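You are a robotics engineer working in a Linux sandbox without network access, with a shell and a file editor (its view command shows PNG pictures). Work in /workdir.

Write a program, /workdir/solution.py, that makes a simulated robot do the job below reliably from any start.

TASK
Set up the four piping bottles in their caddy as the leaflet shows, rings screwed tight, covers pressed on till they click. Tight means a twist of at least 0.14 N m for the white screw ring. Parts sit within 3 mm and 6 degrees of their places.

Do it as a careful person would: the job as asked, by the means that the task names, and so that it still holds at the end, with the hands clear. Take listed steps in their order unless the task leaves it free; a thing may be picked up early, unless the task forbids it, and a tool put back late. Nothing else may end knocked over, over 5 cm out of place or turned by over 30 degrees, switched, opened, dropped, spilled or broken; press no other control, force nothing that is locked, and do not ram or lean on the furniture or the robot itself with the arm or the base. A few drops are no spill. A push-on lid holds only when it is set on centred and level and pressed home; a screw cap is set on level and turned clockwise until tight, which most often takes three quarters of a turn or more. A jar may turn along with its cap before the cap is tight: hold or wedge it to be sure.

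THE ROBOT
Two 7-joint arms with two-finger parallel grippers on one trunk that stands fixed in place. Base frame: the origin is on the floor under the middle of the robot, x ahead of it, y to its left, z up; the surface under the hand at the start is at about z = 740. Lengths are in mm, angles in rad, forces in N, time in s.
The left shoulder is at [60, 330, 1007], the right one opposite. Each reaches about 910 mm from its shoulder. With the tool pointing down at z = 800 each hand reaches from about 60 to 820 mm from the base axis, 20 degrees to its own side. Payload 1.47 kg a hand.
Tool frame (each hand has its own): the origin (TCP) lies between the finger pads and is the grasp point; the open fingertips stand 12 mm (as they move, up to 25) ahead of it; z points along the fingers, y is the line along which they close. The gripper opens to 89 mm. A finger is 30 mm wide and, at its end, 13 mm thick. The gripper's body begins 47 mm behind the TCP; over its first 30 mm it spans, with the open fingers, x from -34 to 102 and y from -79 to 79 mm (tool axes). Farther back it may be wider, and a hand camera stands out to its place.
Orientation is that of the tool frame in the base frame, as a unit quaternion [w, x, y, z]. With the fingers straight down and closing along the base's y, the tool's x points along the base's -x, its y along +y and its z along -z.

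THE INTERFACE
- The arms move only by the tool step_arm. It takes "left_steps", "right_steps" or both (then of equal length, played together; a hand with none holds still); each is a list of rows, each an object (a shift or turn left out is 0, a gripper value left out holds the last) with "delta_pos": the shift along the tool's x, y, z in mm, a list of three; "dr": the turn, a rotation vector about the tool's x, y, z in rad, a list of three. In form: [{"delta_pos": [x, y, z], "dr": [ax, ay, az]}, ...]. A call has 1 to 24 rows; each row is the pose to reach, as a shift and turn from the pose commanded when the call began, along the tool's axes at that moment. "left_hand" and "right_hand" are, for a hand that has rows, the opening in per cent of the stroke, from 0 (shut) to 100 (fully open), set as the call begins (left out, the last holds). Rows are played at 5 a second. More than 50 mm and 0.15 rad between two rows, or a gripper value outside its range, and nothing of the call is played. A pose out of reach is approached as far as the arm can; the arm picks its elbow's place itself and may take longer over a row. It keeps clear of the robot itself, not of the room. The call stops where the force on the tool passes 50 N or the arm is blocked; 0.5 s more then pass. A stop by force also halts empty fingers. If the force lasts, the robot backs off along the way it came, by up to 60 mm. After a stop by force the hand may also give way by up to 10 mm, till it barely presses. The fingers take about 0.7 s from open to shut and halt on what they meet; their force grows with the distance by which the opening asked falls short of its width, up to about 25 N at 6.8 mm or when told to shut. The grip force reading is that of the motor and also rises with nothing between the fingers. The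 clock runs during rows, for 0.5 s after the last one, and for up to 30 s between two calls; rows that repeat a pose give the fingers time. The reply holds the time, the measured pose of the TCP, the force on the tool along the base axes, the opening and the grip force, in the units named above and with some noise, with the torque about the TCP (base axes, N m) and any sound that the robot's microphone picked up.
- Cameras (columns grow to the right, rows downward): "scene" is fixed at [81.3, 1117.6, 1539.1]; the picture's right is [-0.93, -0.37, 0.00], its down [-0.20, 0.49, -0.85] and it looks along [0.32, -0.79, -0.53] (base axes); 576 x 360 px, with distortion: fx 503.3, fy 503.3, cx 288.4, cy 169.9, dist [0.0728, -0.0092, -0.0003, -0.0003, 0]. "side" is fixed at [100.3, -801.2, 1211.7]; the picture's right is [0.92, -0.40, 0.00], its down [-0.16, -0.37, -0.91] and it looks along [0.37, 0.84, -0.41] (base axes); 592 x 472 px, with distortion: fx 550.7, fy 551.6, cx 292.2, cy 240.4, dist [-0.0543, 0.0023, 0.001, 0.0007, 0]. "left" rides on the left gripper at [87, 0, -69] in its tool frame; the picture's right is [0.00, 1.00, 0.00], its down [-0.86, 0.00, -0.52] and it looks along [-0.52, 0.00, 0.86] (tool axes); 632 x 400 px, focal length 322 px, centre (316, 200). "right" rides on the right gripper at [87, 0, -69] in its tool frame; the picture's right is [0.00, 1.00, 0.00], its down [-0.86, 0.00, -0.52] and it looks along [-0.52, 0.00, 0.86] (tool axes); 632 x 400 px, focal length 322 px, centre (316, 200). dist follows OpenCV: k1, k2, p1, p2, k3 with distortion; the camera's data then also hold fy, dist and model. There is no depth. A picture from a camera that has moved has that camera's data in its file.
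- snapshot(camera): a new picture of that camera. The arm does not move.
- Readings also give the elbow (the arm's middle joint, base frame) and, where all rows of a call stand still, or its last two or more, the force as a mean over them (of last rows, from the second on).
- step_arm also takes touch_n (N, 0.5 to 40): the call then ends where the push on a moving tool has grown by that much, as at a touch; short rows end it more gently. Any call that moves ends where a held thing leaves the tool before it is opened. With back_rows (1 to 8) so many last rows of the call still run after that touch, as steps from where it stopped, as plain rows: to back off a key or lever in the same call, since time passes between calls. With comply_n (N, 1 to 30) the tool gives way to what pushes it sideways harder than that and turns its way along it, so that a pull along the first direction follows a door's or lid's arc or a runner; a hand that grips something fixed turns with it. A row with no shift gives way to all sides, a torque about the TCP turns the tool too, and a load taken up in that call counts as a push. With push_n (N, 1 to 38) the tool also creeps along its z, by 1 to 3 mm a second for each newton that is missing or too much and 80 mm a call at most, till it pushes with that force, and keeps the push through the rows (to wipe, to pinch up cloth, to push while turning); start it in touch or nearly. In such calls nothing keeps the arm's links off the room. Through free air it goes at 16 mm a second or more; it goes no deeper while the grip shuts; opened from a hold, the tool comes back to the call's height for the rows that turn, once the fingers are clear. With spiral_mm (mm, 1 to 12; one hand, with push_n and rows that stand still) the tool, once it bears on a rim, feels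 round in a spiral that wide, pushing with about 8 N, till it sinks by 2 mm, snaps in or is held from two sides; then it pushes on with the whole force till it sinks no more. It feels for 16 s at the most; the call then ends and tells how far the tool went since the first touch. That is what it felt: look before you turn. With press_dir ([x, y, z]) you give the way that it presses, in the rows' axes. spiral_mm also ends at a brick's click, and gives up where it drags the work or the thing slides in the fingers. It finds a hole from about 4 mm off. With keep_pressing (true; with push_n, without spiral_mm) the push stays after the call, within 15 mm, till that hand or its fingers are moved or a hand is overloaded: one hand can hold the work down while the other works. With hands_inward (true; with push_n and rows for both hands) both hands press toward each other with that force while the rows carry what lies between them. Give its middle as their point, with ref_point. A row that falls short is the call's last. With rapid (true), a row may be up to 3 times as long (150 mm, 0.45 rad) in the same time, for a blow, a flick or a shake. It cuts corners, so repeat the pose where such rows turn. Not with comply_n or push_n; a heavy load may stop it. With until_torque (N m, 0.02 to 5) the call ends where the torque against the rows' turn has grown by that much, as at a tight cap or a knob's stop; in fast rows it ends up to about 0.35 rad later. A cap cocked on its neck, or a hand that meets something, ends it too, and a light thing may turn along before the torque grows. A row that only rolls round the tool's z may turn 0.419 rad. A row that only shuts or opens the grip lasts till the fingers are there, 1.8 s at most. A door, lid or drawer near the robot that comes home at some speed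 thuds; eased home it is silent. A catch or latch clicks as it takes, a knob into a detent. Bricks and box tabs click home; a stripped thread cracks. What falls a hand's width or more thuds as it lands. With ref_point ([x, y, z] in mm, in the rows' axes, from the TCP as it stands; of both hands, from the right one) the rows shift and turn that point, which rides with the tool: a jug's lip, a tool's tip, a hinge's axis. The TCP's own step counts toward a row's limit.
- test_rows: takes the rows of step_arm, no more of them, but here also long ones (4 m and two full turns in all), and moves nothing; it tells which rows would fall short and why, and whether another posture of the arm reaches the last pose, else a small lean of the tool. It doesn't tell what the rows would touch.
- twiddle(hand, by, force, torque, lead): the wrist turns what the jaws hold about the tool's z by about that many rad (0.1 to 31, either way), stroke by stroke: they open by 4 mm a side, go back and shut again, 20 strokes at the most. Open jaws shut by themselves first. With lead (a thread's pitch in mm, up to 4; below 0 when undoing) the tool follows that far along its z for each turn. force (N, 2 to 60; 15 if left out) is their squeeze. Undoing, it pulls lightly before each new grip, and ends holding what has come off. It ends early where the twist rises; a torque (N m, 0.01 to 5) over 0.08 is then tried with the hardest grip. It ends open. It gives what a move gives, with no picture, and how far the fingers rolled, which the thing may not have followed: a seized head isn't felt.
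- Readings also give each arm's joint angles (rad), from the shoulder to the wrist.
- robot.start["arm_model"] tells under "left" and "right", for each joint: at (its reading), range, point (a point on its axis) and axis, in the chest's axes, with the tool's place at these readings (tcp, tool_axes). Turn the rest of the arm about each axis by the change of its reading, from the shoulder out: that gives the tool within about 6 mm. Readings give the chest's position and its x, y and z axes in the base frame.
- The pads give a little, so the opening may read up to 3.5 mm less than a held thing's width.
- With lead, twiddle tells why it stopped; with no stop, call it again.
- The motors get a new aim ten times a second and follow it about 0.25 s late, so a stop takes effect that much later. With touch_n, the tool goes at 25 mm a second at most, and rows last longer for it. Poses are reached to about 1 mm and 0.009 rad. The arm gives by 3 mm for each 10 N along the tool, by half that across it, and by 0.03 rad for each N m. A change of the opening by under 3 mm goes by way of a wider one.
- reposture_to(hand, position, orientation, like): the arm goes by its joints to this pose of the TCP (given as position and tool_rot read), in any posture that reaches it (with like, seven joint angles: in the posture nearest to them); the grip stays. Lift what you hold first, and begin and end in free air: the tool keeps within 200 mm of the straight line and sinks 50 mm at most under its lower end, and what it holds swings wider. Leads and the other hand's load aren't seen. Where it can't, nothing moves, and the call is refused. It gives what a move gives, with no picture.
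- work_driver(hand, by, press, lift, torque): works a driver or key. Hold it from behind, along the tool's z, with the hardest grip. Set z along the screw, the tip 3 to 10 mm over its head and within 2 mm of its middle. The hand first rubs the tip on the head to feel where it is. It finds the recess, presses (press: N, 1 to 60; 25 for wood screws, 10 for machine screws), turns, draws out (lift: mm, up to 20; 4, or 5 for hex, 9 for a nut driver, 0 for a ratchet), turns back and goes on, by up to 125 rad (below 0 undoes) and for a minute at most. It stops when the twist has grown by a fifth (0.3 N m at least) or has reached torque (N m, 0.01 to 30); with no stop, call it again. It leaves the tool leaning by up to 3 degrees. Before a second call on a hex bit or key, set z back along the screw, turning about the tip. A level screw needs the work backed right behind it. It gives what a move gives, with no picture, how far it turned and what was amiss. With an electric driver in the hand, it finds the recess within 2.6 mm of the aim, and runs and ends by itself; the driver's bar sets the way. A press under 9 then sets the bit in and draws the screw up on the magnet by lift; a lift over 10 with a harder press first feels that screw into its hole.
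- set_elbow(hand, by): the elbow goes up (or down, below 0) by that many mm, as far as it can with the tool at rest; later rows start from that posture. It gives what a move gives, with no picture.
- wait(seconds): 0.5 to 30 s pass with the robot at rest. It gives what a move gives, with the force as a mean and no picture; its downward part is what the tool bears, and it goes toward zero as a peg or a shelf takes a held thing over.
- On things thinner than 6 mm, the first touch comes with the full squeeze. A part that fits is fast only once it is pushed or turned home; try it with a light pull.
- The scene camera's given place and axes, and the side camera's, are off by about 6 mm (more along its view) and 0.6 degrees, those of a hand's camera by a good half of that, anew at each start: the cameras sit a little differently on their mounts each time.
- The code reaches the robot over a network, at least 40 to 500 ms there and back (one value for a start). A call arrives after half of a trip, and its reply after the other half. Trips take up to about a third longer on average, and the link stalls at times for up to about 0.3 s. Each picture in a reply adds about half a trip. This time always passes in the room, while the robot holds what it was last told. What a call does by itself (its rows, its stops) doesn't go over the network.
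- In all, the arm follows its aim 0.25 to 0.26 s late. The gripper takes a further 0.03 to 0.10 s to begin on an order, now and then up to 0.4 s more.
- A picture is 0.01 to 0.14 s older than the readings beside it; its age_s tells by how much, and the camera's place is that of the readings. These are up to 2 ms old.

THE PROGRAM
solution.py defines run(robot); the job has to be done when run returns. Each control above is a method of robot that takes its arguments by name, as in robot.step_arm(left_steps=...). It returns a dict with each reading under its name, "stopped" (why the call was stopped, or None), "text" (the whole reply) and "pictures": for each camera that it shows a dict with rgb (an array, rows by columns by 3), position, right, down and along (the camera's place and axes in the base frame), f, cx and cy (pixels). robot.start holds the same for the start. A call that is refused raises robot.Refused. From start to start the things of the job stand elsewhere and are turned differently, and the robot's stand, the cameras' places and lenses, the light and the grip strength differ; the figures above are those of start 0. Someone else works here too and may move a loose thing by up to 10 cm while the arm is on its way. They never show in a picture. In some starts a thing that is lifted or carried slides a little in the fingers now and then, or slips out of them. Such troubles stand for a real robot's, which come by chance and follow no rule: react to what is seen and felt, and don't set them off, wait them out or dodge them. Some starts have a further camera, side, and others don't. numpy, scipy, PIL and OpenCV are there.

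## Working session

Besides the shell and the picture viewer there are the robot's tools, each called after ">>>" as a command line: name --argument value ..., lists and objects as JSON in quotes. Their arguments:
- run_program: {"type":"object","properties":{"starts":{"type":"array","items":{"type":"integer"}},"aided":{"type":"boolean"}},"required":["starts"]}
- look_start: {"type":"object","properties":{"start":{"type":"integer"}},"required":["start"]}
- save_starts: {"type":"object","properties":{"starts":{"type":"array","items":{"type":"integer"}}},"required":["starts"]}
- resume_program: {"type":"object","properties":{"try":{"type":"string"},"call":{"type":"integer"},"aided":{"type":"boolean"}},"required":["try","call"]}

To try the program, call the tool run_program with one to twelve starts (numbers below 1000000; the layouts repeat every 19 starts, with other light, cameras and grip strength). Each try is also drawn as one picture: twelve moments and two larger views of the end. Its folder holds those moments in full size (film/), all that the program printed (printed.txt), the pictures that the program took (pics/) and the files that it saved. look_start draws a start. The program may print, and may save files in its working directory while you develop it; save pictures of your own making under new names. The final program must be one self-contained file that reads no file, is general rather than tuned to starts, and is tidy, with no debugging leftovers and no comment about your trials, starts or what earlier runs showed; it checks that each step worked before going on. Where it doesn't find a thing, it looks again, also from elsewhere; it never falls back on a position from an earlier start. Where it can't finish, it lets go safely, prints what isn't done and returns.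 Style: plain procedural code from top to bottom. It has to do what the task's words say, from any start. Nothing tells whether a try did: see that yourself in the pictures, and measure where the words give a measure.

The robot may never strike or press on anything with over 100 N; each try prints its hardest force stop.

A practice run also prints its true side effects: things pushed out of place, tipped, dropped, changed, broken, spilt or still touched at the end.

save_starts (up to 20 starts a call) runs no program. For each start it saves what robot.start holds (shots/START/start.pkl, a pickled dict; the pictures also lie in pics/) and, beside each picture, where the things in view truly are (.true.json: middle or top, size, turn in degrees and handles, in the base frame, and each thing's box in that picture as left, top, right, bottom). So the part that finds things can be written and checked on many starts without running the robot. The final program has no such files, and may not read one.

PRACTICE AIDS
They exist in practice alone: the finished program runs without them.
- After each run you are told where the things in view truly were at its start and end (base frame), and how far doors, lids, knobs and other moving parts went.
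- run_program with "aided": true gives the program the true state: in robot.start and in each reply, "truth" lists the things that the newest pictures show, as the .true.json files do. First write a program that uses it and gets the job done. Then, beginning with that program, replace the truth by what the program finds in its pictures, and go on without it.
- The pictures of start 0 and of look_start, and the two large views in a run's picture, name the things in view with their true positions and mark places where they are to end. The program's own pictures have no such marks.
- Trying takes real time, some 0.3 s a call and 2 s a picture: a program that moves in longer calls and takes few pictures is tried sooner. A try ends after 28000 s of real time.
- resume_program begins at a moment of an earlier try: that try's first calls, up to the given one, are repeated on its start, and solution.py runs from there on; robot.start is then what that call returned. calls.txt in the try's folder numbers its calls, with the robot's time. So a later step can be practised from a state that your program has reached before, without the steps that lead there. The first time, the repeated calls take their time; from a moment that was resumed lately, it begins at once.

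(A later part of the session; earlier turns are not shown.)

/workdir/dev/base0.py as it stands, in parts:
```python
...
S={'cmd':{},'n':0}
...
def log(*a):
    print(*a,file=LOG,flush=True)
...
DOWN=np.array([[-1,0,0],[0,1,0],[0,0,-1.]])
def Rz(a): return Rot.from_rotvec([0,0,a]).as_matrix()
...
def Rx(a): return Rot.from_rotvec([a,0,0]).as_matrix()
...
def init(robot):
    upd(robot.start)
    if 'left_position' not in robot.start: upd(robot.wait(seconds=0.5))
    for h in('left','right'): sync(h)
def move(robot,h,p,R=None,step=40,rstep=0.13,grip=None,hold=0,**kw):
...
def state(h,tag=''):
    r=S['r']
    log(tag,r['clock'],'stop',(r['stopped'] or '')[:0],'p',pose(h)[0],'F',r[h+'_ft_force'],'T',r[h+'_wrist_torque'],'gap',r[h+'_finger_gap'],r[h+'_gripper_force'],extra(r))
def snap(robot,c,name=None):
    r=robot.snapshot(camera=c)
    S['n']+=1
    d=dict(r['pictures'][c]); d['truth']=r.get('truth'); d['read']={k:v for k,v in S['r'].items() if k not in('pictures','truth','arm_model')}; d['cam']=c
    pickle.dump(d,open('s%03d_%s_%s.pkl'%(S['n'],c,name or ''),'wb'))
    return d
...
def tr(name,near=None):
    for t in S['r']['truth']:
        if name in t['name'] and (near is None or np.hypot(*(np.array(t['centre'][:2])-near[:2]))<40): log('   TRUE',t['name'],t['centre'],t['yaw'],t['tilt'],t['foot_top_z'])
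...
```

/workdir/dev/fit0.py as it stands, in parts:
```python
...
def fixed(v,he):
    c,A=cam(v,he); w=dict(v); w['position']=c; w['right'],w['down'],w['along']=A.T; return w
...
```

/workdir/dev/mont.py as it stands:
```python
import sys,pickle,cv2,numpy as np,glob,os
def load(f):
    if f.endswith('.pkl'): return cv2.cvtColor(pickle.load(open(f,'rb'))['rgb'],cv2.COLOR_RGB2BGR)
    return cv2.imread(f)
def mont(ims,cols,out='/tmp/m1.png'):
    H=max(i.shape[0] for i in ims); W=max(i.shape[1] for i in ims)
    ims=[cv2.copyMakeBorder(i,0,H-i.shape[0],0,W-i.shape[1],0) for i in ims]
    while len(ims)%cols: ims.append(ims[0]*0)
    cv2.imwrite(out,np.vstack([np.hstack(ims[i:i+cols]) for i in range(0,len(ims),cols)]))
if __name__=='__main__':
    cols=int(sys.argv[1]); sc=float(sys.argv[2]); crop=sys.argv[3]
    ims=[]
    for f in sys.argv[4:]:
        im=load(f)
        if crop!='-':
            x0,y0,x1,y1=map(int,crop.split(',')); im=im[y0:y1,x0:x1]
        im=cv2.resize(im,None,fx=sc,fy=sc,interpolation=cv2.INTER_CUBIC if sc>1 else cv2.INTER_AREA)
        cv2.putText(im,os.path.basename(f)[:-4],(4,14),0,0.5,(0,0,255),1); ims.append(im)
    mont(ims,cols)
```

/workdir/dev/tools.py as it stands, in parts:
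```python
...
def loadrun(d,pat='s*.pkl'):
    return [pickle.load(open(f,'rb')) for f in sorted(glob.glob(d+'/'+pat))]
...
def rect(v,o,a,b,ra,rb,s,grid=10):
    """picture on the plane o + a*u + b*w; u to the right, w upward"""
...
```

>>> run_program --starts '[0]' --aided true

```text
start 0: the program ran to its end; ended at 146 s after 87 calls; force stops 0; side effects: none; picture: runs/012_start0/film.png
truly, at the start (base frame, mm): bottle caddy middle [404.0, 111.0, 761.0], turned 89.0 degrees; toffee bottle middle [638.0, -55.0, 798.0], turned -138.0 degrees; steel star nozzle middle [665.0, -273.0, 748.0], turned -171.0 degrees; chocolate bottle middle [418.0, 433.0, 798.0], turned -113.0 degrees; steel star nozzle middle [438.0, -309.0, 760.0], turned 25.0 degrees; raspberry bottle middle [642.0, 140.0, 798.0], turned 156.0 degrees; steel star nozzle middle [325.0, -17.0, 756.0], turned 9.0 degrees; pistachio bottle middle [350.0, 327.0, 798.0], turned 94.0 degrees; steel star nozzle middle [567.0, 22.0, 756.0], turned 61.0 degrees; white screw ring middle [362.0, -95.0, 749.0], turned 80.0 degrees; orange tip cover middle [439.0, -90.0, 757.0], turned -10.0 degrees; white screw ring middle [486.0, -18.0, 749.0], turned -172.0 degrees; brown tip cover middle [665.0, -188.0, 757.0], turned -26.0 degrees; white screw ring middle [447.0, -377.0, 749.0], turned -179.0 degrees; pink tip cover middle [592.0, -378.0, 757.0], turned -92.0 degrees; white screw ring middle [569.0, -77.0, 749.0], turned -115.0 degrees
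truly, at the end (base frame, mm): bottle caddy middle [404.0, 111.0, 761.0], turned 89.0 degrees; toffee bottle middle [606.0, 33.0, 762.0], turned -151.0 degrees; steel star nozzle middle [665.0, -273.0, 748.0], turned -171.0 degrees; chocolate bottle middle [418.0, 433.0, 798.0], turned -113.0 degrees; steel star nozzle middle [437.0, -310.0, 760.0], turned 13.0 degrees; raspberry bottle middle [642.0, 140.0, 798.0], turned 156.0 degrees; steel star nozzle middle [325.0, -17.0, 756.0], turned 9.0 degrees; pistachio bottle middle [350.0, 327.0, 798.0], turned 94.0 degrees; steel star nozzle middle [567.0, 22.0, 756.0], turned 61.0 degrees; white screw ring middle [362.0, -95.0, 749.0], turned 80.0 degrees; orange tip cover middle [439.0, -90.0, 757.0], turned -10.0 degrees; white screw ring middle [486.0, -18.0, 749.0], turned -172.0 degrees; brown tip cover middle [665.0, -188.0, 757.0], turned -26.0 degrees; white screw ring middle [450.0, -375.0, 749.0], turned -179.0 degrees; pink tip cover middle [595.0, -380.0, 757.0], turned -92.0 degrees; white screw ring middle [569.0, -77.0, 749.0], turned -115.0 degrees
```

```bash
cd /workdir/dev; d=$(ls -d runs/* | tail -1); grep -v "gap 6" $d/log.txt | cut -c1-200; cat > /tmp/o.py <<E
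import sys; sys.path.insert(0,'/workdir/dev')
from fit0 import *
from mont import mont
x=pickle.load(open('/tmp/he0.pkl','rb'))
vs=loadrun('$d')
def sv(v,ra,rb,s):
    r=v['read']; q=r['right_tool_rot']; R=Rot.from_quat([q[1],q[2],q[3],q[0]]).as_matrix()
    return rect(fixed(v,x[4:10]),r['right_position'],[1,0,0],-R[:,2],ra,rb,s,5)
a=np.hstack([sv(vs[i],(-25,25),(-45,5),9) for i in (0,2,4)])
b=np.hstack([cv2.resize(vs[i]['rgb'][130:280,241:391,::-1],(450,450),interpolation=cv2.INTER_CUBIC) for i in (1,3,5)])
c=np.hstack([sv(vs[i],(-37.5,37.5),(-80,45),6) for i in (6,7,8)])
cv2.imwrite('/tmp/m1.png',np.vstack([a,b,c]))
E
python3 /tmp/o.py
```

```text
grip 18.6 stop  p [ 437.4 -309.2  779.8] F [-0.1, 0.2, 0.9] T [0.01, 0.04, 0.0] gap 17.4 25.4 []
   TRUE steel star nozzle [438.0, -310.0, 760.0] 24.0 0 [744.0, 776.0]
 25.5 stop  p [ 450.    98.2 1004.6] F [-0.3, 0.1, 0.5] T [-0.02, -0.02, 0.0] gap 15.9 25.5 []
 28.2 stop  p [ 449.5   98.5 1002.2] F [-1.6, -0.3, -0.3] T [0.03, 0.0, 0.0] gap 15.9 24.7 []
grip 51.6 stop  p [ 448.9 -377.2  774.1] F [0.1, 0.1, 1.1] T [-0.04, 0.0, -0.01] gap 33.5 25.3 []
   TRUE white screw ring [449.0, -377.0, 750.0] -179.0 1 [740.0, 759.0]
 57.9 stop  p [ 453.3   97.3 1000.6] F [-0.2, 0.3, -0.4] T [0.0, -0.03, 0.02] gap 33.5 24.5 []
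 60.5 stop  p [ 452.1   97.7 1001.2] F [-0.2, 0.4, 0.2] T [0.0, -0.01, 0.0] gap 33.5 25.1 []
grip 88.4 stop  p [ 590.2 -378.1  788.6] F [0.1, 0.8, 0.3] T [-0.01, -0.01, -0.01] gap 24.4 24.6 []
   TRUE pink tip cover [592.0, -378.0, 757.0] -92.0 0 [740.0, 774.0]
 95.3 stop  p [ 447.4   99.  1003.7] F [0.0, 1.0, -0.2] T [-0.03, 0.03, 0.0] gap 24.4 24.7 []
 98.0 stop  p [ 448.9   97.6 1001.7] F [-0.5, 0.5, -0.3] T [-0.02, 0.0, 0.04] gap 24.4 24.7 []
grip 124.0 stop  p [636.1 -53.6 813.6] F [-0.3, 0.9, 0.2] T [-0.06, 0.01, 0.02] gap 43.9 24.5 []
   TRUE toffee bottle [637.0, -55.0, 798.0] -138.0 0 [740.0, 856.0]
 130.9 stop  p [451.  108.8 984.2] F [0.1, -0.7, 0.1] T [-0.02, 0.0, -0.01] gap 0.1 20.3 []
```

View /tmp/m1.png

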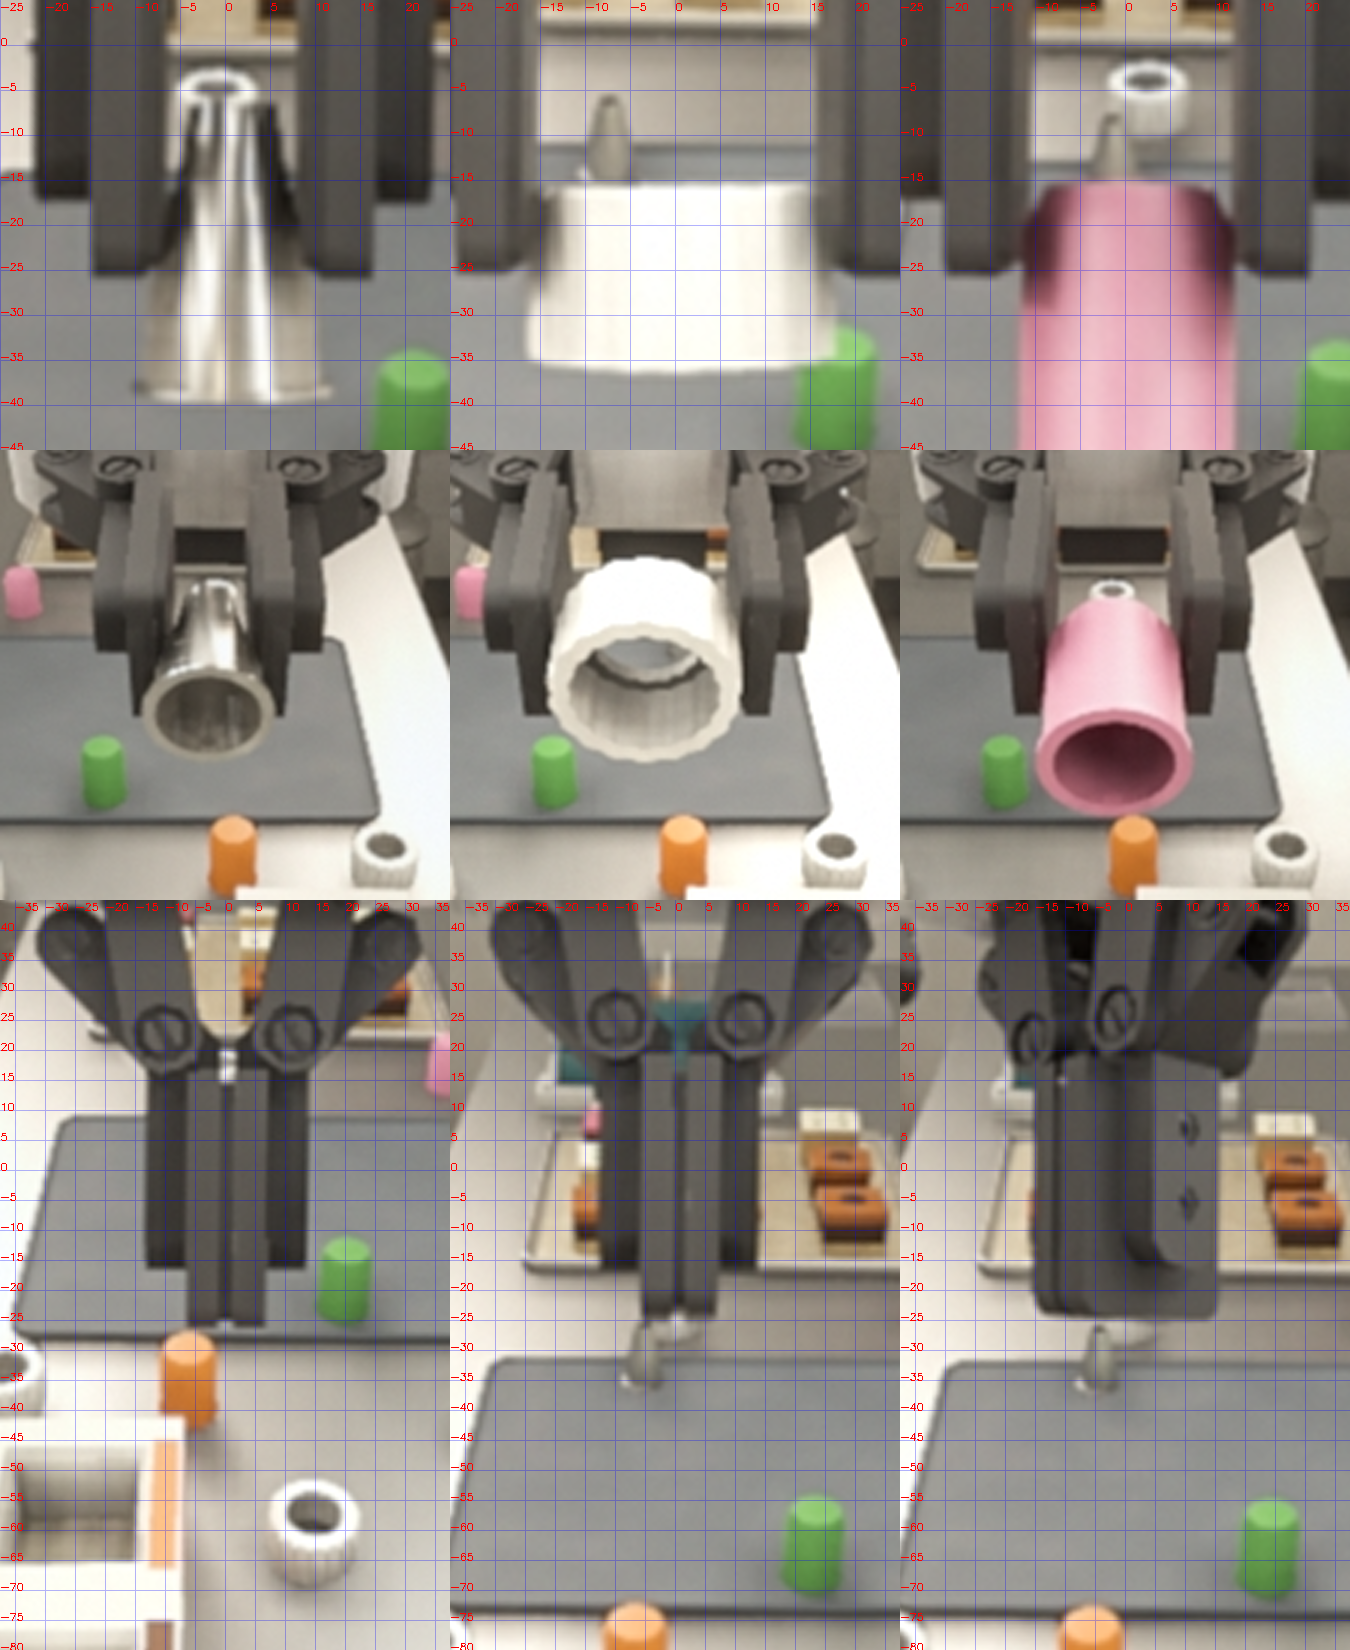

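```bash
cd /workdir; ls runs/012_start0/film; sed -n 68,78p runs/012_start0/calls.txt | tr '\n' ';'; cat dev/base0.py > solution.py; cat >> solution.py <<'E'
def run(robot):
    init(robot)
    h='right'
    log(robot.start['text'])
    state(h); tr('toffee')
    p,R=S['cmd'][h]
    move(robot,h,[638,-55,1000],R); state(h); snap(robot,h); tr('toffee')
    Rs=Rx(0.543)@Rz(-np.pi/2)@DOWN
    P=np.array([450,106,989.])-Rs[:,2]*(-5)
    move(robot,h,P-[0,80,0],Rs); state(h); snap(robot,h); tr('toffee'); move(robot,h,P,Rs,hold=2); state(h); snap(robot,'left'); snap(robot,h); tr('toffee')
E
```

```text
00_0s.png
01_11s.png
02_24s.png
03_36s.png
04_47s.png
05_61s.png
06_78s.png
07_91s.png
08_105s.png
09_118s.png
10_131s.png
11_146s.png
68 116.6 s step_arm;69 117.5 s step_arm;70 119.5 s step_arm;71 120.4 s step_arm;72 122.0 s step_arm;73 124.0 s step_arm;74 126.4 s step_arm;75 129.3 s step_arm;76 130.9 s step_arm;77 131.1 s snapshot;78 132.6 s step_arm;
```

>>> resume_program --try "012_start0" --call 73 --aided true

```text
start 0: the program ran to its end; ended at 127 s after 7 calls; force stops 0; side effects: none; picture: runs/013_start0/film.png
truly, at the start (base frame, mm): bottle caddy middle [404.0, 111.0, 761.0], turned 89.0 degrees; toffee bottle middle [638.0, -55.0, 798.0], turned -138.0 degrees; steel star nozzle middle [665.0, -273.0, 748.0], turned -171.0 degrees; chocolate bottle middle [418.0, 433.0, 798.0], turned -113.0 degrees; steel star nozzle middle [438.0, -309.0, 760.0], turned 25.0 degrees; raspberry bottle middle [642.0, 140.0, 798.0], turned 156.0 degrees; steel star nozzle middle [325.0, -17.0, 756.0], turned 9.0 degrees; pistachio bottle middle [350.0, 327.0, 798.0], turned 94.0 degrees; steel star nozzle middle [567.0, 22.0, 756.0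], turned 61.0 degrees; white screw ring middle [362.0, -95.0, 749.0], turned 80.0 degrees; orange tip cover middle [439.0, -90.0, 757.0], turned -10.0 degrees; white screw ring middle [486.0, -18.0, 749.0], turned -172.0 degrees; brown tip cover middle [665.0, -188.0, 757.0], turned -26.0 degrees; white screw ring middle [447.0, -377.0, 749.0], turned -179.0 degrees; pink tip cover middle [592.0, -378.0, 757.0], turned -92.0 degrees; white screw ring middle [569.0, -77.0, 749.0], turned -115.0 degrees
truly, at the end (base frame, mm): bottle caddy middle [404.0, 111.0, 761.0], turned 89.0 degrees; toffee bottle middle [626.0, -66.0, 798.0], turned -140.0 degrees; steel star nozzle middle [665.0, -273.0, 748.0], turned -171.0 degrees; chocolate bottle middle [418.0, 433.0, 798.0], turned -113.0 degrees; steel star nozzle middle [438.0, -310.0, 760.0], turned 13.0 degrees; raspberry bottle middle [642.0, 140.0, 798.0], turned 156.0 degrees; steel star nozzle middle [325.0, -17.0, 756.0], turned 9.0 degrees; pistachio bottle middle [350.0, 327.0, 798.0], turned 94.0 degrees; steel star nozzle middle [567.0, 22.0, 756.0], turned 61.0 degrees; white screw ring middle [362.0, -95.0, 749.0], turned 80.0 degrees; orange tip cover middle [439.0, -90.0, 757.0], turned -10.0 degrees; white screw ring middle [486.0, -18.0, 749.0], turned -172.0 degrees; brown tip cover middle [665.0, -188.0, 757.0], turned -26.0 degrees; white screw ring middle [450.0, -375.0, 749.0], turned -179.0 degrees; pink tip cover middle [594.0, -379.0, 757.0], turned -92.0 degrees; white screw ring middle [569.0, -77.0, 749.0], turned -115.0 degrees
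```

```bash
cd /workdir; d=$(ls -d runs/* | tail -1); tail -n +20 $d/log.txt | cut -c1-300;  python3 dev/mont.py 4 0.7 - $d/s0*.pkl
```

```text
right joints allow a turn about the tool's z of: [5.236, -1.745]
chest position: [-0.0, 0.1, 1007.1]
chest axes: [[1.0, 0.0, 0.0], [0.0, 1.0, 0.0], [0.0, 0.0, 1.0]]
 118.5 stop  p [635.5 -53.8 814.6] F [0.5, -0.1, -0.9] T [0.02, -0.01, -0.01] gap 44.0 25.3 []
   TRUE toffee bottle [637.0, -56.0, 798.0] -138.0 0 [740.0, 856.0]
 120.9 stop  p [638.5 -53.  998.8] F [0.4, -0.2, 0.9] T [-0.05, -0.01, 0.0] gap 0.0 20.4 ['stopped in row 5 (right hand): the held thing left the tool; the commanded pose is now the measured one']
   TRUE toffee bottle [626.0, -66.0, 798.0] -140.0 0 [740.0, 856.0]
 124.0 stop  p [451.3  30.5 987.3] F [0.6, -0.7, -0.2] T [-0.02, 0.01, -0.06] gap 0.0 20.7 []
   TRUE toffee bottle [626.0, -66.0, 798.0] -140.0 0 [740.0, 856.0]
 126.4 stop  p [451.7 108.4 984. ] F [-0.1, -1.0, -0.4] T [0.02, -0.01, 0.01] gap 0.0 20.5 []
   TRUE toffee bottle [626.0, -66.0, 798.0] -140.0 0 [740.0, 856.0]
```

View /tmp/m1.png

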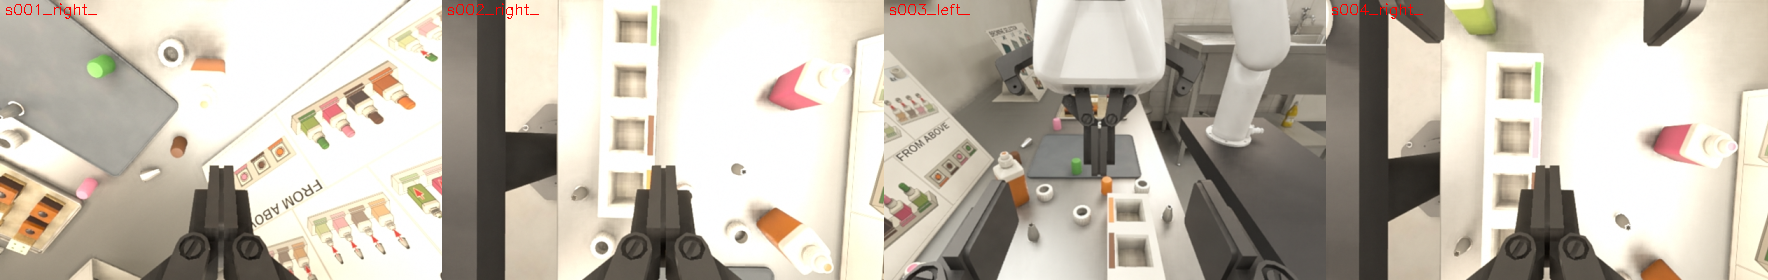

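```bash
mkdir -p /workdir/src; cd /workdir; cat > src/a_head.py <<'E'
"""Sets up four piping bottles in their caddy, in the leaflet's order.

The steps are: each bottle into the pocket of its colour, a nozzle on each
bottle, a ring screwed tight over each nozzle, the cover of the bottle's colour
pressed on till it snaps. Things are found by matching the edges of simple
solid models in the pictures of the two hand cameras.
Lengths are in mm, angles in rad, forces in N.
"""
import functools
import itertools

import cv2
import numpy as np
from scipy import ndimage, optimize, spatial
from scipy.spatial.transform import Rotation

UP = np.array([0.0, 0.0, 1.0])
FLAVOURS = ("toffee", "chocolate", "raspberry", "pistachio")

# A part's frame has its origin in the middle of its foot and z up its axis.
# wall: (height, half width, corner radius); bore: (height, radius);
# marks: sharp edges round the part, given like the wall's rows.
SHAPES = {
    "bottle": {
        "wall": [(0, 22, 5), (79, 22, 5), (87, 19.5, 5), (87.1, 12.5, 12.5), (106, 12.5, 12.5),
                 (106.1, 7.3, 7.3), (116, 7.0, 7.0)],
        "bore": [(0, 0)],
        "marks": [(0, 22, 5), (66, 22, 5), (116, 7.0, 7.0), (116, 5.3, 5.3)],
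        "step": 4.0},
    "nozzle": {
        "wall": [(0, 11, 11), (1, 11, 11), (1.1, 9.5, 9.5), (13, 8.7, 8.7), (32, 4.7, 4.7)],
        "bore": [(0, 8.5), (13, 7.8), (32, 3.5)],
        "marks": [(0, 11, 11), (0, 8.5, 8.5), (32, 4.7, 4.7)],
        "step": 2.0},
    "ring": {
        "wall": [(0, 16.7, 16.7), (18.4, 16.7, 16.7)],
        "bore": [(0, 14.2), (14.5, 14.2), (14.6, 10.2), (18.4, 10.2)],
        "marks": [(0, 16.7, 16.7), (0, 14.2, 14.2), (18.4, 16.7, 16.7), (18.4, 10.2, 10.2)],
        "step": 3.0},
    "cover": {
        "wall": [(0, 12.4, 12.4), (4, 12.4, 12.4), (5, 11.9, 11.9), (29, 11.8, 11.8), (33.3, 9.75, 9.75)],
        "bore": [(0, 10), (30, 10), (30.1, 0)],
        "marks": [(0, 12.4, 12.4), (0, 10, 10), (33.3, 9.75, 9.75)],
        "step": 2.5},
}

# The caddy's frame has its origin in the middle of its foot, x along the row of pockets.
CADDY_SIZE = (304.0, 76.0, 42.0)
POCKET_X = (-112.8, -37.6, 37.6, 112.8)
POCKET_MOUTH = 50.8
POCKET_FLOOR = 8.0
STRIP_Y, STRIP_SIZE = -31.6, (56.0, 8.8)

world = {"table": 740.0, "caddy": None, "things": [], "mount": {}}


# ---------------------------------------------------------------- geometry

def turn(vector):
    return Rotation.from_rotvec(vector).as_matrix()


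def unit(v):
    return v / (np.linalg.norm(v, axis=-1, keepdims=True) + 1e-12)


def wrap(angle, period=2 * np.pi):
    return (angle + period / 2) % period - period / 2


def heading(thing):
    return np.arctan2(thing["R"][1, 0], thing["R"][0, 0])


def height(kind):
    return CADDY_SIZE[2] if kind == "caddy" else SHAPES[kind]["wall"][-1][0]


def point_of(thing, local):
    return thing["p"] + np.asarray(local, float) @ thing["R"].T


def middle(thing):
    return point_of(thing, UP * height(thing["kind"]) / 2)
E
cat > src/b_models.py <<'E'


# ---------------------------------------------------------------- solid models

def girdle(z, half, corner, step):
    """Points and tangents round a square with rounded corners (a circle if corner equals half)."""
    flat = 2 * (half - corner)
    side = flat + np.pi / 2 * corner
    count = max(3, round(side / step))
    run = (np.arange(count) + 0.5) / count * side
    spin = np.exp(1j * np.clip(run - flat, 0, None) / corner)
    place = half - corner + 1j * (np.minimum(run, flat) - flat / 2) + corner * spin
    quarters = 1j ** np.arange(4)[:, None]
    place, along = (place * quarters).ravel(), (1j * spin * quarters).ravel()
    return (np.column_stack([place.real, place.imag, np.full(len(place), z)]),
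            np.column_stack([along.real, along.imag, np.zeros(len(place))]))


def inside(kind, points, inset=0.15):
    """Which points (in the part's frame) lie in its material."""
    wall, bore = np.array(SHAPES[kind]["wall"]).T, np.array(SHAPES[kind]["bore"]).T
    x, y, z = np.abs(points[..., 0]), np.abs(points[..., 1]), points[..., 2]
    half, corner = np.interp(z, wall[0], wall[1]), np.interp(z, wall[0], wall[2])
    out = np.hypot(np.maximum(x - half + corner, 0), np.maximum(y - half + corner, 0)) - corner
    hole = np.interp(z, bore[0], bore[1])
    return ((z > inset) & (z < wall[0, -1] - inset) & (out < -inset)
            & ((hole == 0) | (np.hypot(x, y) > hole + inset)))


@functools.lru_cache(None)
def fixed_edges(kind):
    """A model's edges that don't depend on the view: points, tangents, and whether they are sharp."""
    if kind == "caddy":
        boxes = [(0, 0, *CADDY_SIZE[:2])]
        for x in POCKET_X:
            boxes += [(x, 0, POCKET_MOUTH, POCKET_MOUTH), (x, STRIP_Y, *STRIP_SIZE)]
        rows = []
        for x, y, length, width in boxes:
            for sign in (-0.5, 0.5):
                rows += [(x + s, y + sign * width, CADDY_SIZE[2], 1, 0, 0)
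                         for s in np.linspace(-length / 2, length / 2, 2 + int(length / 7))[1:-1]]
                rows += [(x + sign * length, y + s, CADDY_SIZE[2], 0, 1, 0)
                         for s in np.linspace(-width / 2, width / 2, 4 + int(width / 10))[1:-1]]
        rows = np.array(rows, float)
        return rows[:, :3], rows[:, 3:], np.ones(len(rows), bool)
    shape = SHAPES[kind]
    rows = shape["marks"] + [row for row in shape["wall"] if row not in shape["marks"]]
    rings = [girdle(*row, shape["step"]) for row in rows]
    sharp = [np.full(len(ring[0]), row in shape["marks"]) for row, ring in zip(rows, rings)]
    return np.vstack([r[0] for r in rings]), np.vstack([r[1] for r in rings]), np.concatenate(sharp)


def flank_lines(kind, eye):
    """Points and tangents on the lines along which the view grazes a part's wall."""
    shape = SHAPES[kind]
    points, tangents = [], []
    for (z0, half0, r0), (z1, half1, r1) in itertools.pairwise(shape["wall"]):
        count = round((z1 - z0) / shape["step"])
        if count == 0 or half0 - r0 != half1 - r1:
            continue
        share = (np.arange(count)[:, None] + 0.5) / count
        for centre in {(sx * (half0 - r0), sy * (half0 - r0)) for sx in (-1, 1) for sy in (-1, 1)}:
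            sight = eye[:2] - centre
            cosine = (r0 + (r1 - r0) / (z1 - z0) * (eye[2] - z0)) / (np.hypot(*sight) + 1e-9)
            if abs(cosine) >= 1:
                continue
            for angle in np.arctan2(sight[1], sight[0]) + np.arccos(cosine) * np.array([-1, 1]):
                way = np.array([np.cos(angle), np.sin(angle)])
                low, high = np.append(centre + r0 * way, z0), np.append(centre + r1 * way, z1)
                points.append(low + share * (high - low))
                tangents.append(np.tile(unit(high - low), (count, 1)))
    return points, tangents


def seen_edges(kind, eye):
    """The points and tangents of a model's edges that are seen from eye (all in its frame)."""
    points, tangents, sharp = fixed_edges(kind)
    if kind == "caddy":
        return points, tangents
    more_points, more_tangents = flank_lines(kind, eye)
    points, tangents = np.vstack([points] + more_points), np.vstack([tangents] + more_tangents)
    sharp = np.append(sharp, np.zeros(len(points) - len(sharp), bool))
    steps = np.append([-4.0, -2.0, -1.0], np.geomspace(0.7, 1.1 * height(kind) + 15, 22))
    hit = inside(kind, points[:, None] + steps[:, None] * unit(eye - points)[:, None])
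    keep = ~hit[:, 3:].any(1) & (sharp | ~hit[:, :3].any(1)) & ~inside(kind, points, 0.3)
    return points[keep], tangents[keep]


def tip_length(gap):
    """How far the fingertips stand ahead of the TCP at this opening."""
    return np.interp(gap, [0, 27, 53, 70, 89], [25, 25, 22.5, 19, 12])


def finger_boxes(gap):
    """Boxes (x0, x1, y0, y1, z0, z1 in the tool frame) round the fingers and their links."""
    tip, y = tip_length(gap), gap / 2
    boxes = [(-15, 15, y, y + 7, tip - 40, tip), (-9, 9, y, y + 13, tip - 40, tip - 9),
             (-15, 15, y, y + 19, tip - 55, tip - 38), (-15, 15, y + 3, y + 32, tip - 70, tip - 52)]
    return boxes + [(x0, x1, -y1, -y0, z0, z1) for x0, x1, y0, y1, z0, z1 in boxes]


# ---------------------------------------------------------------- pictures

def make_view(picture, hand, tcp, tool, gap):
    """A picture with what is needed to measure in it."""
    image = cv2.GaussianBlur(np.asarray(picture["rgb"], np.float32), (0, 0), 0.8)
    dx, dy = (cv2.Sobel(image, cv2.CV_32F, *order) / 8 for order in ((1, 0), (0, 1)))
    twice = np.dstack([(dx * dx - dy * dy).mean(2), 2 * (dx * dy).mean(2)])
    power = np.hypot(twice[..., 0], twice[..., 1])
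    floor = max(4.0, 8 * float(np.median(power)))
    axes = Rotation.from_matrix(np.column_stack([picture[k] for k in ("right", "down", "along")]))
    view = {"hand": hand, "image": image, "tcp": tcp, "tool": tool, "gap": gap, "f": picture["f"],
            "centre": np.array([picture["cx"], picture["cy"]]) - 0.5,
            "given": (np.array(picture["position"], float), axes.as_matrix()),
            "edges": twice / (cv2.dilate(power, np.ones((3, 3))) + floor)[..., None]}
    aim_view(view)
    view["clear"] = np.ones(power.shape, np.float32)
    for box in finger_boxes(gap):
        corners = np.array(list(itertools.product(box[:2], box[2:4], box[4:])))
        hull = cv2.convexHull(project(view, tcp + corners @ tool.T).astype(np.int32))
        cv2.fillConvexPoly(view["clear"], hull, 0)
    view["clear"] = cv2.erode(view["clear"], np.ones((13, 13)), borderValue=0)
    return view


def aim_view(view):
    """Sets the camera's true place from the given one and the measured error of its mount."""
    place, axes = view["given"]
    mount = world["mount"].get(view["hand"], np.zeros(6))
    view["eye"], view["axes"] = place + axes @ mount[:3], axes @ turn(mount[3:])


def project(view, points):
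    q = (points - view["eye"]) @ view["axes"]
    return view["centre"] + view["f"] * q[..., :2] / np.maximum(q[..., 2:], 1.0)


def sample(image, pixels):
    """The image's values at the pixels (any shape, last axis column and row); zero outside it."""
    flat = pixels.reshape(-1, 2).astype(np.float32)
    padded = np.pad(flat, ((0, 1024 - len(flat) % 1024), (0, 0))).reshape(-1, 1024, 2)
    values = cv2.remap(image, padded, None, cv2.INTER_LINEAR)
    return values.reshape(-1, *image.shape[2:])[:len(flat)].reshape(pixels.shape[:-1] + image.shape[2:])


def covered(points, eye, others):
    """Which points are hidden from eye by these parts."""
    hidden = np.zeros(len(points), bool)
    rays = points[:, None] + np.arange(2.0, 170.0, 4.0)[:, None] * unit(eye - points)[:, None]
    for other in others:
        if np.linalg.norm(rays[:, ::5] - middle(other), axis=2).min() < 0.6 * height(other["kind"]) + 25:
            hidden |= inside(other["kind"], (rays - other["p"]) @ other["R"], -1.0).any(1)
    return hidden


def expected_edges(thing, view, others=()):
    """Where a thing's edges should show: base-frame points, pixels, normals, and the share in sight."""
    local, tangents = seen_edges(thing["kind"], (view["eye"] - thing["p"]) @ thing["R"])
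    points = point_of(thing, local)
    pixels = project(view, points)
    normals = unit(project(view, points + tangents @ thing["R"].T) - pixels)[:, ::-1] * (1, -1)
    keep = (sample(view["clear"], pixels) > 0.5) | bool(thing.get("held"))
    if len(others) and keep.any():
        keep &= ~covered(points, view["eye"], others)
    return points[keep], pixels[keep], normals[keep], keep.mean()


def edge_fit_at(view, pixels, normals):
    """How well the picture has an edge with that normal at each pixel: 1 at best, about 0 by chance."""
    edges = sample(view["edges"], pixels)
    nx, ny = normals[..., 0], normals[..., 1]
    return edges[..., 0] * (nx * nx - ny * ny) + edges[..., 1] * 2 * nx * ny


def match(thing, view, others=()):
    """How well a thing's model matches one picture, or None if it is mostly out of sight."""
    _, pixels, normals, share = expected_edges(thing, view, others)
    if share < (0.3 if thing["kind"] == "caddy" else 0.6):
        return None
    near = pixels + np.array([-0.7, 0.0, 0.7])[:, None, None] * normals
    return float(edge_fit_at(view, near, normals).max(0).mean())


def nearest_edges(view, pixels, normals, reach):
    """The offset along each normal to the most likely edge, and that edge's weight."""
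    offsets = np.arange(-reach - 0.5, reach + 0.6, 0.5)
    line = pixels[:, None] + offsets[:, None] * normals[:, None]
    strength = edge_fit_at(view, line, normals[:, None])
    step = 0.7 * normals[:, None]
    slope = np.linalg.norm(sample(view["image"], line + step) - sample(view["image"], line - step), axis=2)
    peak = (slope[:, 1:-1] >= slope[:, :-2]) & (slope[:, 1:-1] > slope[:, 2:])
    merit = peak * np.maximum(strength[:, 1:-1], 0) * slope[:, 1:-1] ** 0.3
    merit *= np.exp(-0.5 * (offsets[1:-1] / reach) ** 2)
    rows, best = np.arange(len(pixels)), merit.argmax(1) + 1
    before, top, after = (slope[rows, best + k] for k in (-1, 0, 1))
    fine = np.clip(0.5 * (before - after) / (before - 2 * top + after - 1e-6), -0.5, 0.5)
    return offsets[best] + 0.5 * fine, np.maximum(strength[rows, best], 0) * (merit.max(1) > 0)


def fit(thing, views, spread, reaches=(4, 3, 2, 1.5), others=(), mounts=False):
    """The thing, moved to where its edges match the views best.

    spread tells how far it may be off, as shifts along and turns about the base axes (six
    figures, or a covariance). With mounts, the errors of the cameras' mounts are fitted too.
    """
    thing = dict(thing)
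    spread = np.array(spread, float)
    stiffness = np.zeros((18, 18))
    stiffness[:6, :6] = np.linalg.inv((np.diag(spread ** 2) if spread.ndim == 1 else spread) + 1e-9 * np.eye(6))
    stiffness[6:, 6:] = np.diag(np.tile([3.0] * 3 + [0.012] * 3, 2) ** -2.0) * (1 if mounts else 1e12)
    state = np.zeros(18)
    if mounts:
        state[6:] = np.concatenate([world["mount"].get(hand, np.zeros(6)) for hand in ("left", "right")])
    for reach in reaches:
        rows, offsets, weights = [np.zeros((0, 18))], [[]], [[]]
        for view in views:
            points, pixels, normals, _ = expected_edges(thing, view, others)
            if len(points) < 8:
                continue
            offset, weight = nearest_edges(view, pixels, normals, reach)
            q = (points - view["eye"]) @ view["axes"]
            grad = np.column_stack([normals, -(normals * q[:, :2]).sum(1) / q[:, 2]]) * view["f"] / q[:, 2:]
            row = np.zeros((len(q), 18))
            row[:, :3] = grad @ view["axes"].T
            row[:, 3:6] = np.cross(points - middle(thing), row[:, :3])
            first = 6 if view["hand"] == "left" else 12
            row[:, first:first + 6] = -np.hstack([grad, np.cross(q, grad)])
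            rows.append(row), offsets.append(offset), weights.append(weight)
        rows, offsets, weights = np.vstack(rows), np.concatenate(offsets), np.concatenate(weights)
        change = np.zeros(18)
        for width in np.geomspace(reach, 0.3 * reach, 6):
            trust = 0.5 * weights / (1 + ((offsets - rows @ change) / width) ** 2)
            change = np.linalg.solve(stiffness + (rows.T * trust) @ rows,
                                     (rows.T * trust) @ offsets - stiffness @ state)
        state += change
        centre = middle(thing) + change[:3]
        thing["R"] = turn(change[3:6]) @ thing["R"]
        thing["p"] = centre - thing["R"][:, 2] * height(thing["kind"]) / 2
        if mounts:
            world["mount"] = {"left": state[6:12].copy(), "right": state[12:].copy()}
            for view in views:
                aim_view(view)
    return thing
E
cat > dev/lib.py <<'E'
import glob,pickle,json,os,sys,time
for f in sorted(glob.glob('/workdir/src/[a-y]_*.py')): exec(compile(open(f).read(),f,'exec'))
np.set_printoptions(precision=2,suppress=True,linewidth=200)
sys.path.insert(0,'/workdir/dev')
from mont import mont
from tools import truth
def qR(q): return Rotation.from_quat([q[1],q[2],q[3],q[0]]).as_matrix()
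def loadv(f):
    d=pickle.load(open(f,'rb')); h=d['cam']; r=d['read']
    v=make_view(d,h,np.array(r[h+'_position'],float),qR(r[h+'_tool_rot']),r[h+'_finger_gap']); v['rgb']=d['rgb']; v['file']=f; v['truth']=d.get('truth'); v['raw']=d
    return v
def loadvs(pat): return [loadv(f) for f in sorted(glob.glob('/workdir/runs/'+pat))]
def T(kind,x,y,z,yaw=0,**k): return dict(kind=kind,p=np.array([x,y,z],float),R=turn([0,0,np.radians(yaw)]),**k)
def overlay(v,things,sc=4,box=None,others=(),size=None):
    px=np.vstack([expected_edges(t,v,others)[1] for t in things]+[np.zeros((0,2))])
    if box is None:
        c=project(v,middle(things[0])) if len(px)==0 else (px.min(0)+px.max(0))/2
        hw=int(max(20,0 if len(px)==0 else np.ptp(px,axis=0).max()/2+10)); box=(int(c[0])-hw,int(c[1])-hw,2*hw,2*hw)
    if size: sc=size/box[2]
    M=np.array([[sc,0,-box[0]*sc],[0,sc,-box[1]*sc]],float)
    im=cv2.warpAffine(np.ascontiguousarray(v['rgb'][...,::-1]),M,(int(box[2]*sc),int(box[3]*sc)),flags=cv2.INTER_CUBIC)
    for p in px: cv2.circle(im,tuple(np.round((p-box[:2])*sc).astype(int).tolist()),1,(255,0,0),-1)
    return im
def label(im,s,y=12): cv2.putText(im,s,(2,y),0,0.4,(0,0,255),1); return im
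E
cat > /tmp/o.py <<'E'
exec(open('/workdir/dev/lib.py').read())
vs=loadvs('007_start0/*cal.pkl')+loadvs('004_start0/*.pkl')
t=time.time()
c=fit(T('caddy',404,111,740,89),vs,[10,10,3,0,0,0.1],(10,6,3,2,2,1.5),mounts=True)
print(c['p'],np.degrees(heading(c)),[m*[1,1,1,1e3,1e3,1e3] for m in world['mount'].values()],time.time()-t)
pickle.dump(world['mount'],open('/tmp/mount0.pkl','wb'))
ims=[]
for th,pat in ((T('nozzle',438,-309,744),'004_start0/s00[123]*'),(T('ring',447,-377,740),'004_start0/s00[456]*'),(T('cover',592,-378,740),'004_start0/s00[789]*'),(T('bottle',350,327,740,94),'004_start0/s01[345]*')):
    vs=loadvs(pat)
    if th['kind']=='bottle': vs=vs[1:]+loadvs('008_start0/s00[12]*')
    f=fit(th,vs,[3,3,3,0,0,0.1]); print(f['p'],np.degrees(heading(f)),[match(f,v) for v in vs])
    ims+=[overlay(v,[f],size=460) for v in vs[-(2 if th['kind']!='bottle' else 4):]]
mont(ims,4)
E
python3 /tmp/o.py
```

```text
[403.95 110.37 739.02] 88.7530319545294 [array([-0.04,  1.3 , -1.34,  3.26, 12.21, -3.46]), array([ -1.24,   0.9 ,   0.54,  -0.76,   3.15, -11.33])] 0.34774136543273926
[ 438.16 -309.95  744.01] -1.2862399396656359e-08 [0.5795145561792509, 0.5250131032575437, 0.5535765527690795]
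[ 449.13 -377.9   738.8 ] -1.5914366416818248e-07 [0.19330871944822348, 0.3950722740281788, 0.5895234357796781]
[ 592.89 -378.37  739.54] 3.414976520528435e-08 [0.755587196739894, 0.7189581477824812, 0.7317877185168089]
[350.01 326.89 741.4 ] 93.88757987795873 [0.571063422055324, 0.565107255168058, 0.5854123603859418, 0.5561564240683923]
```

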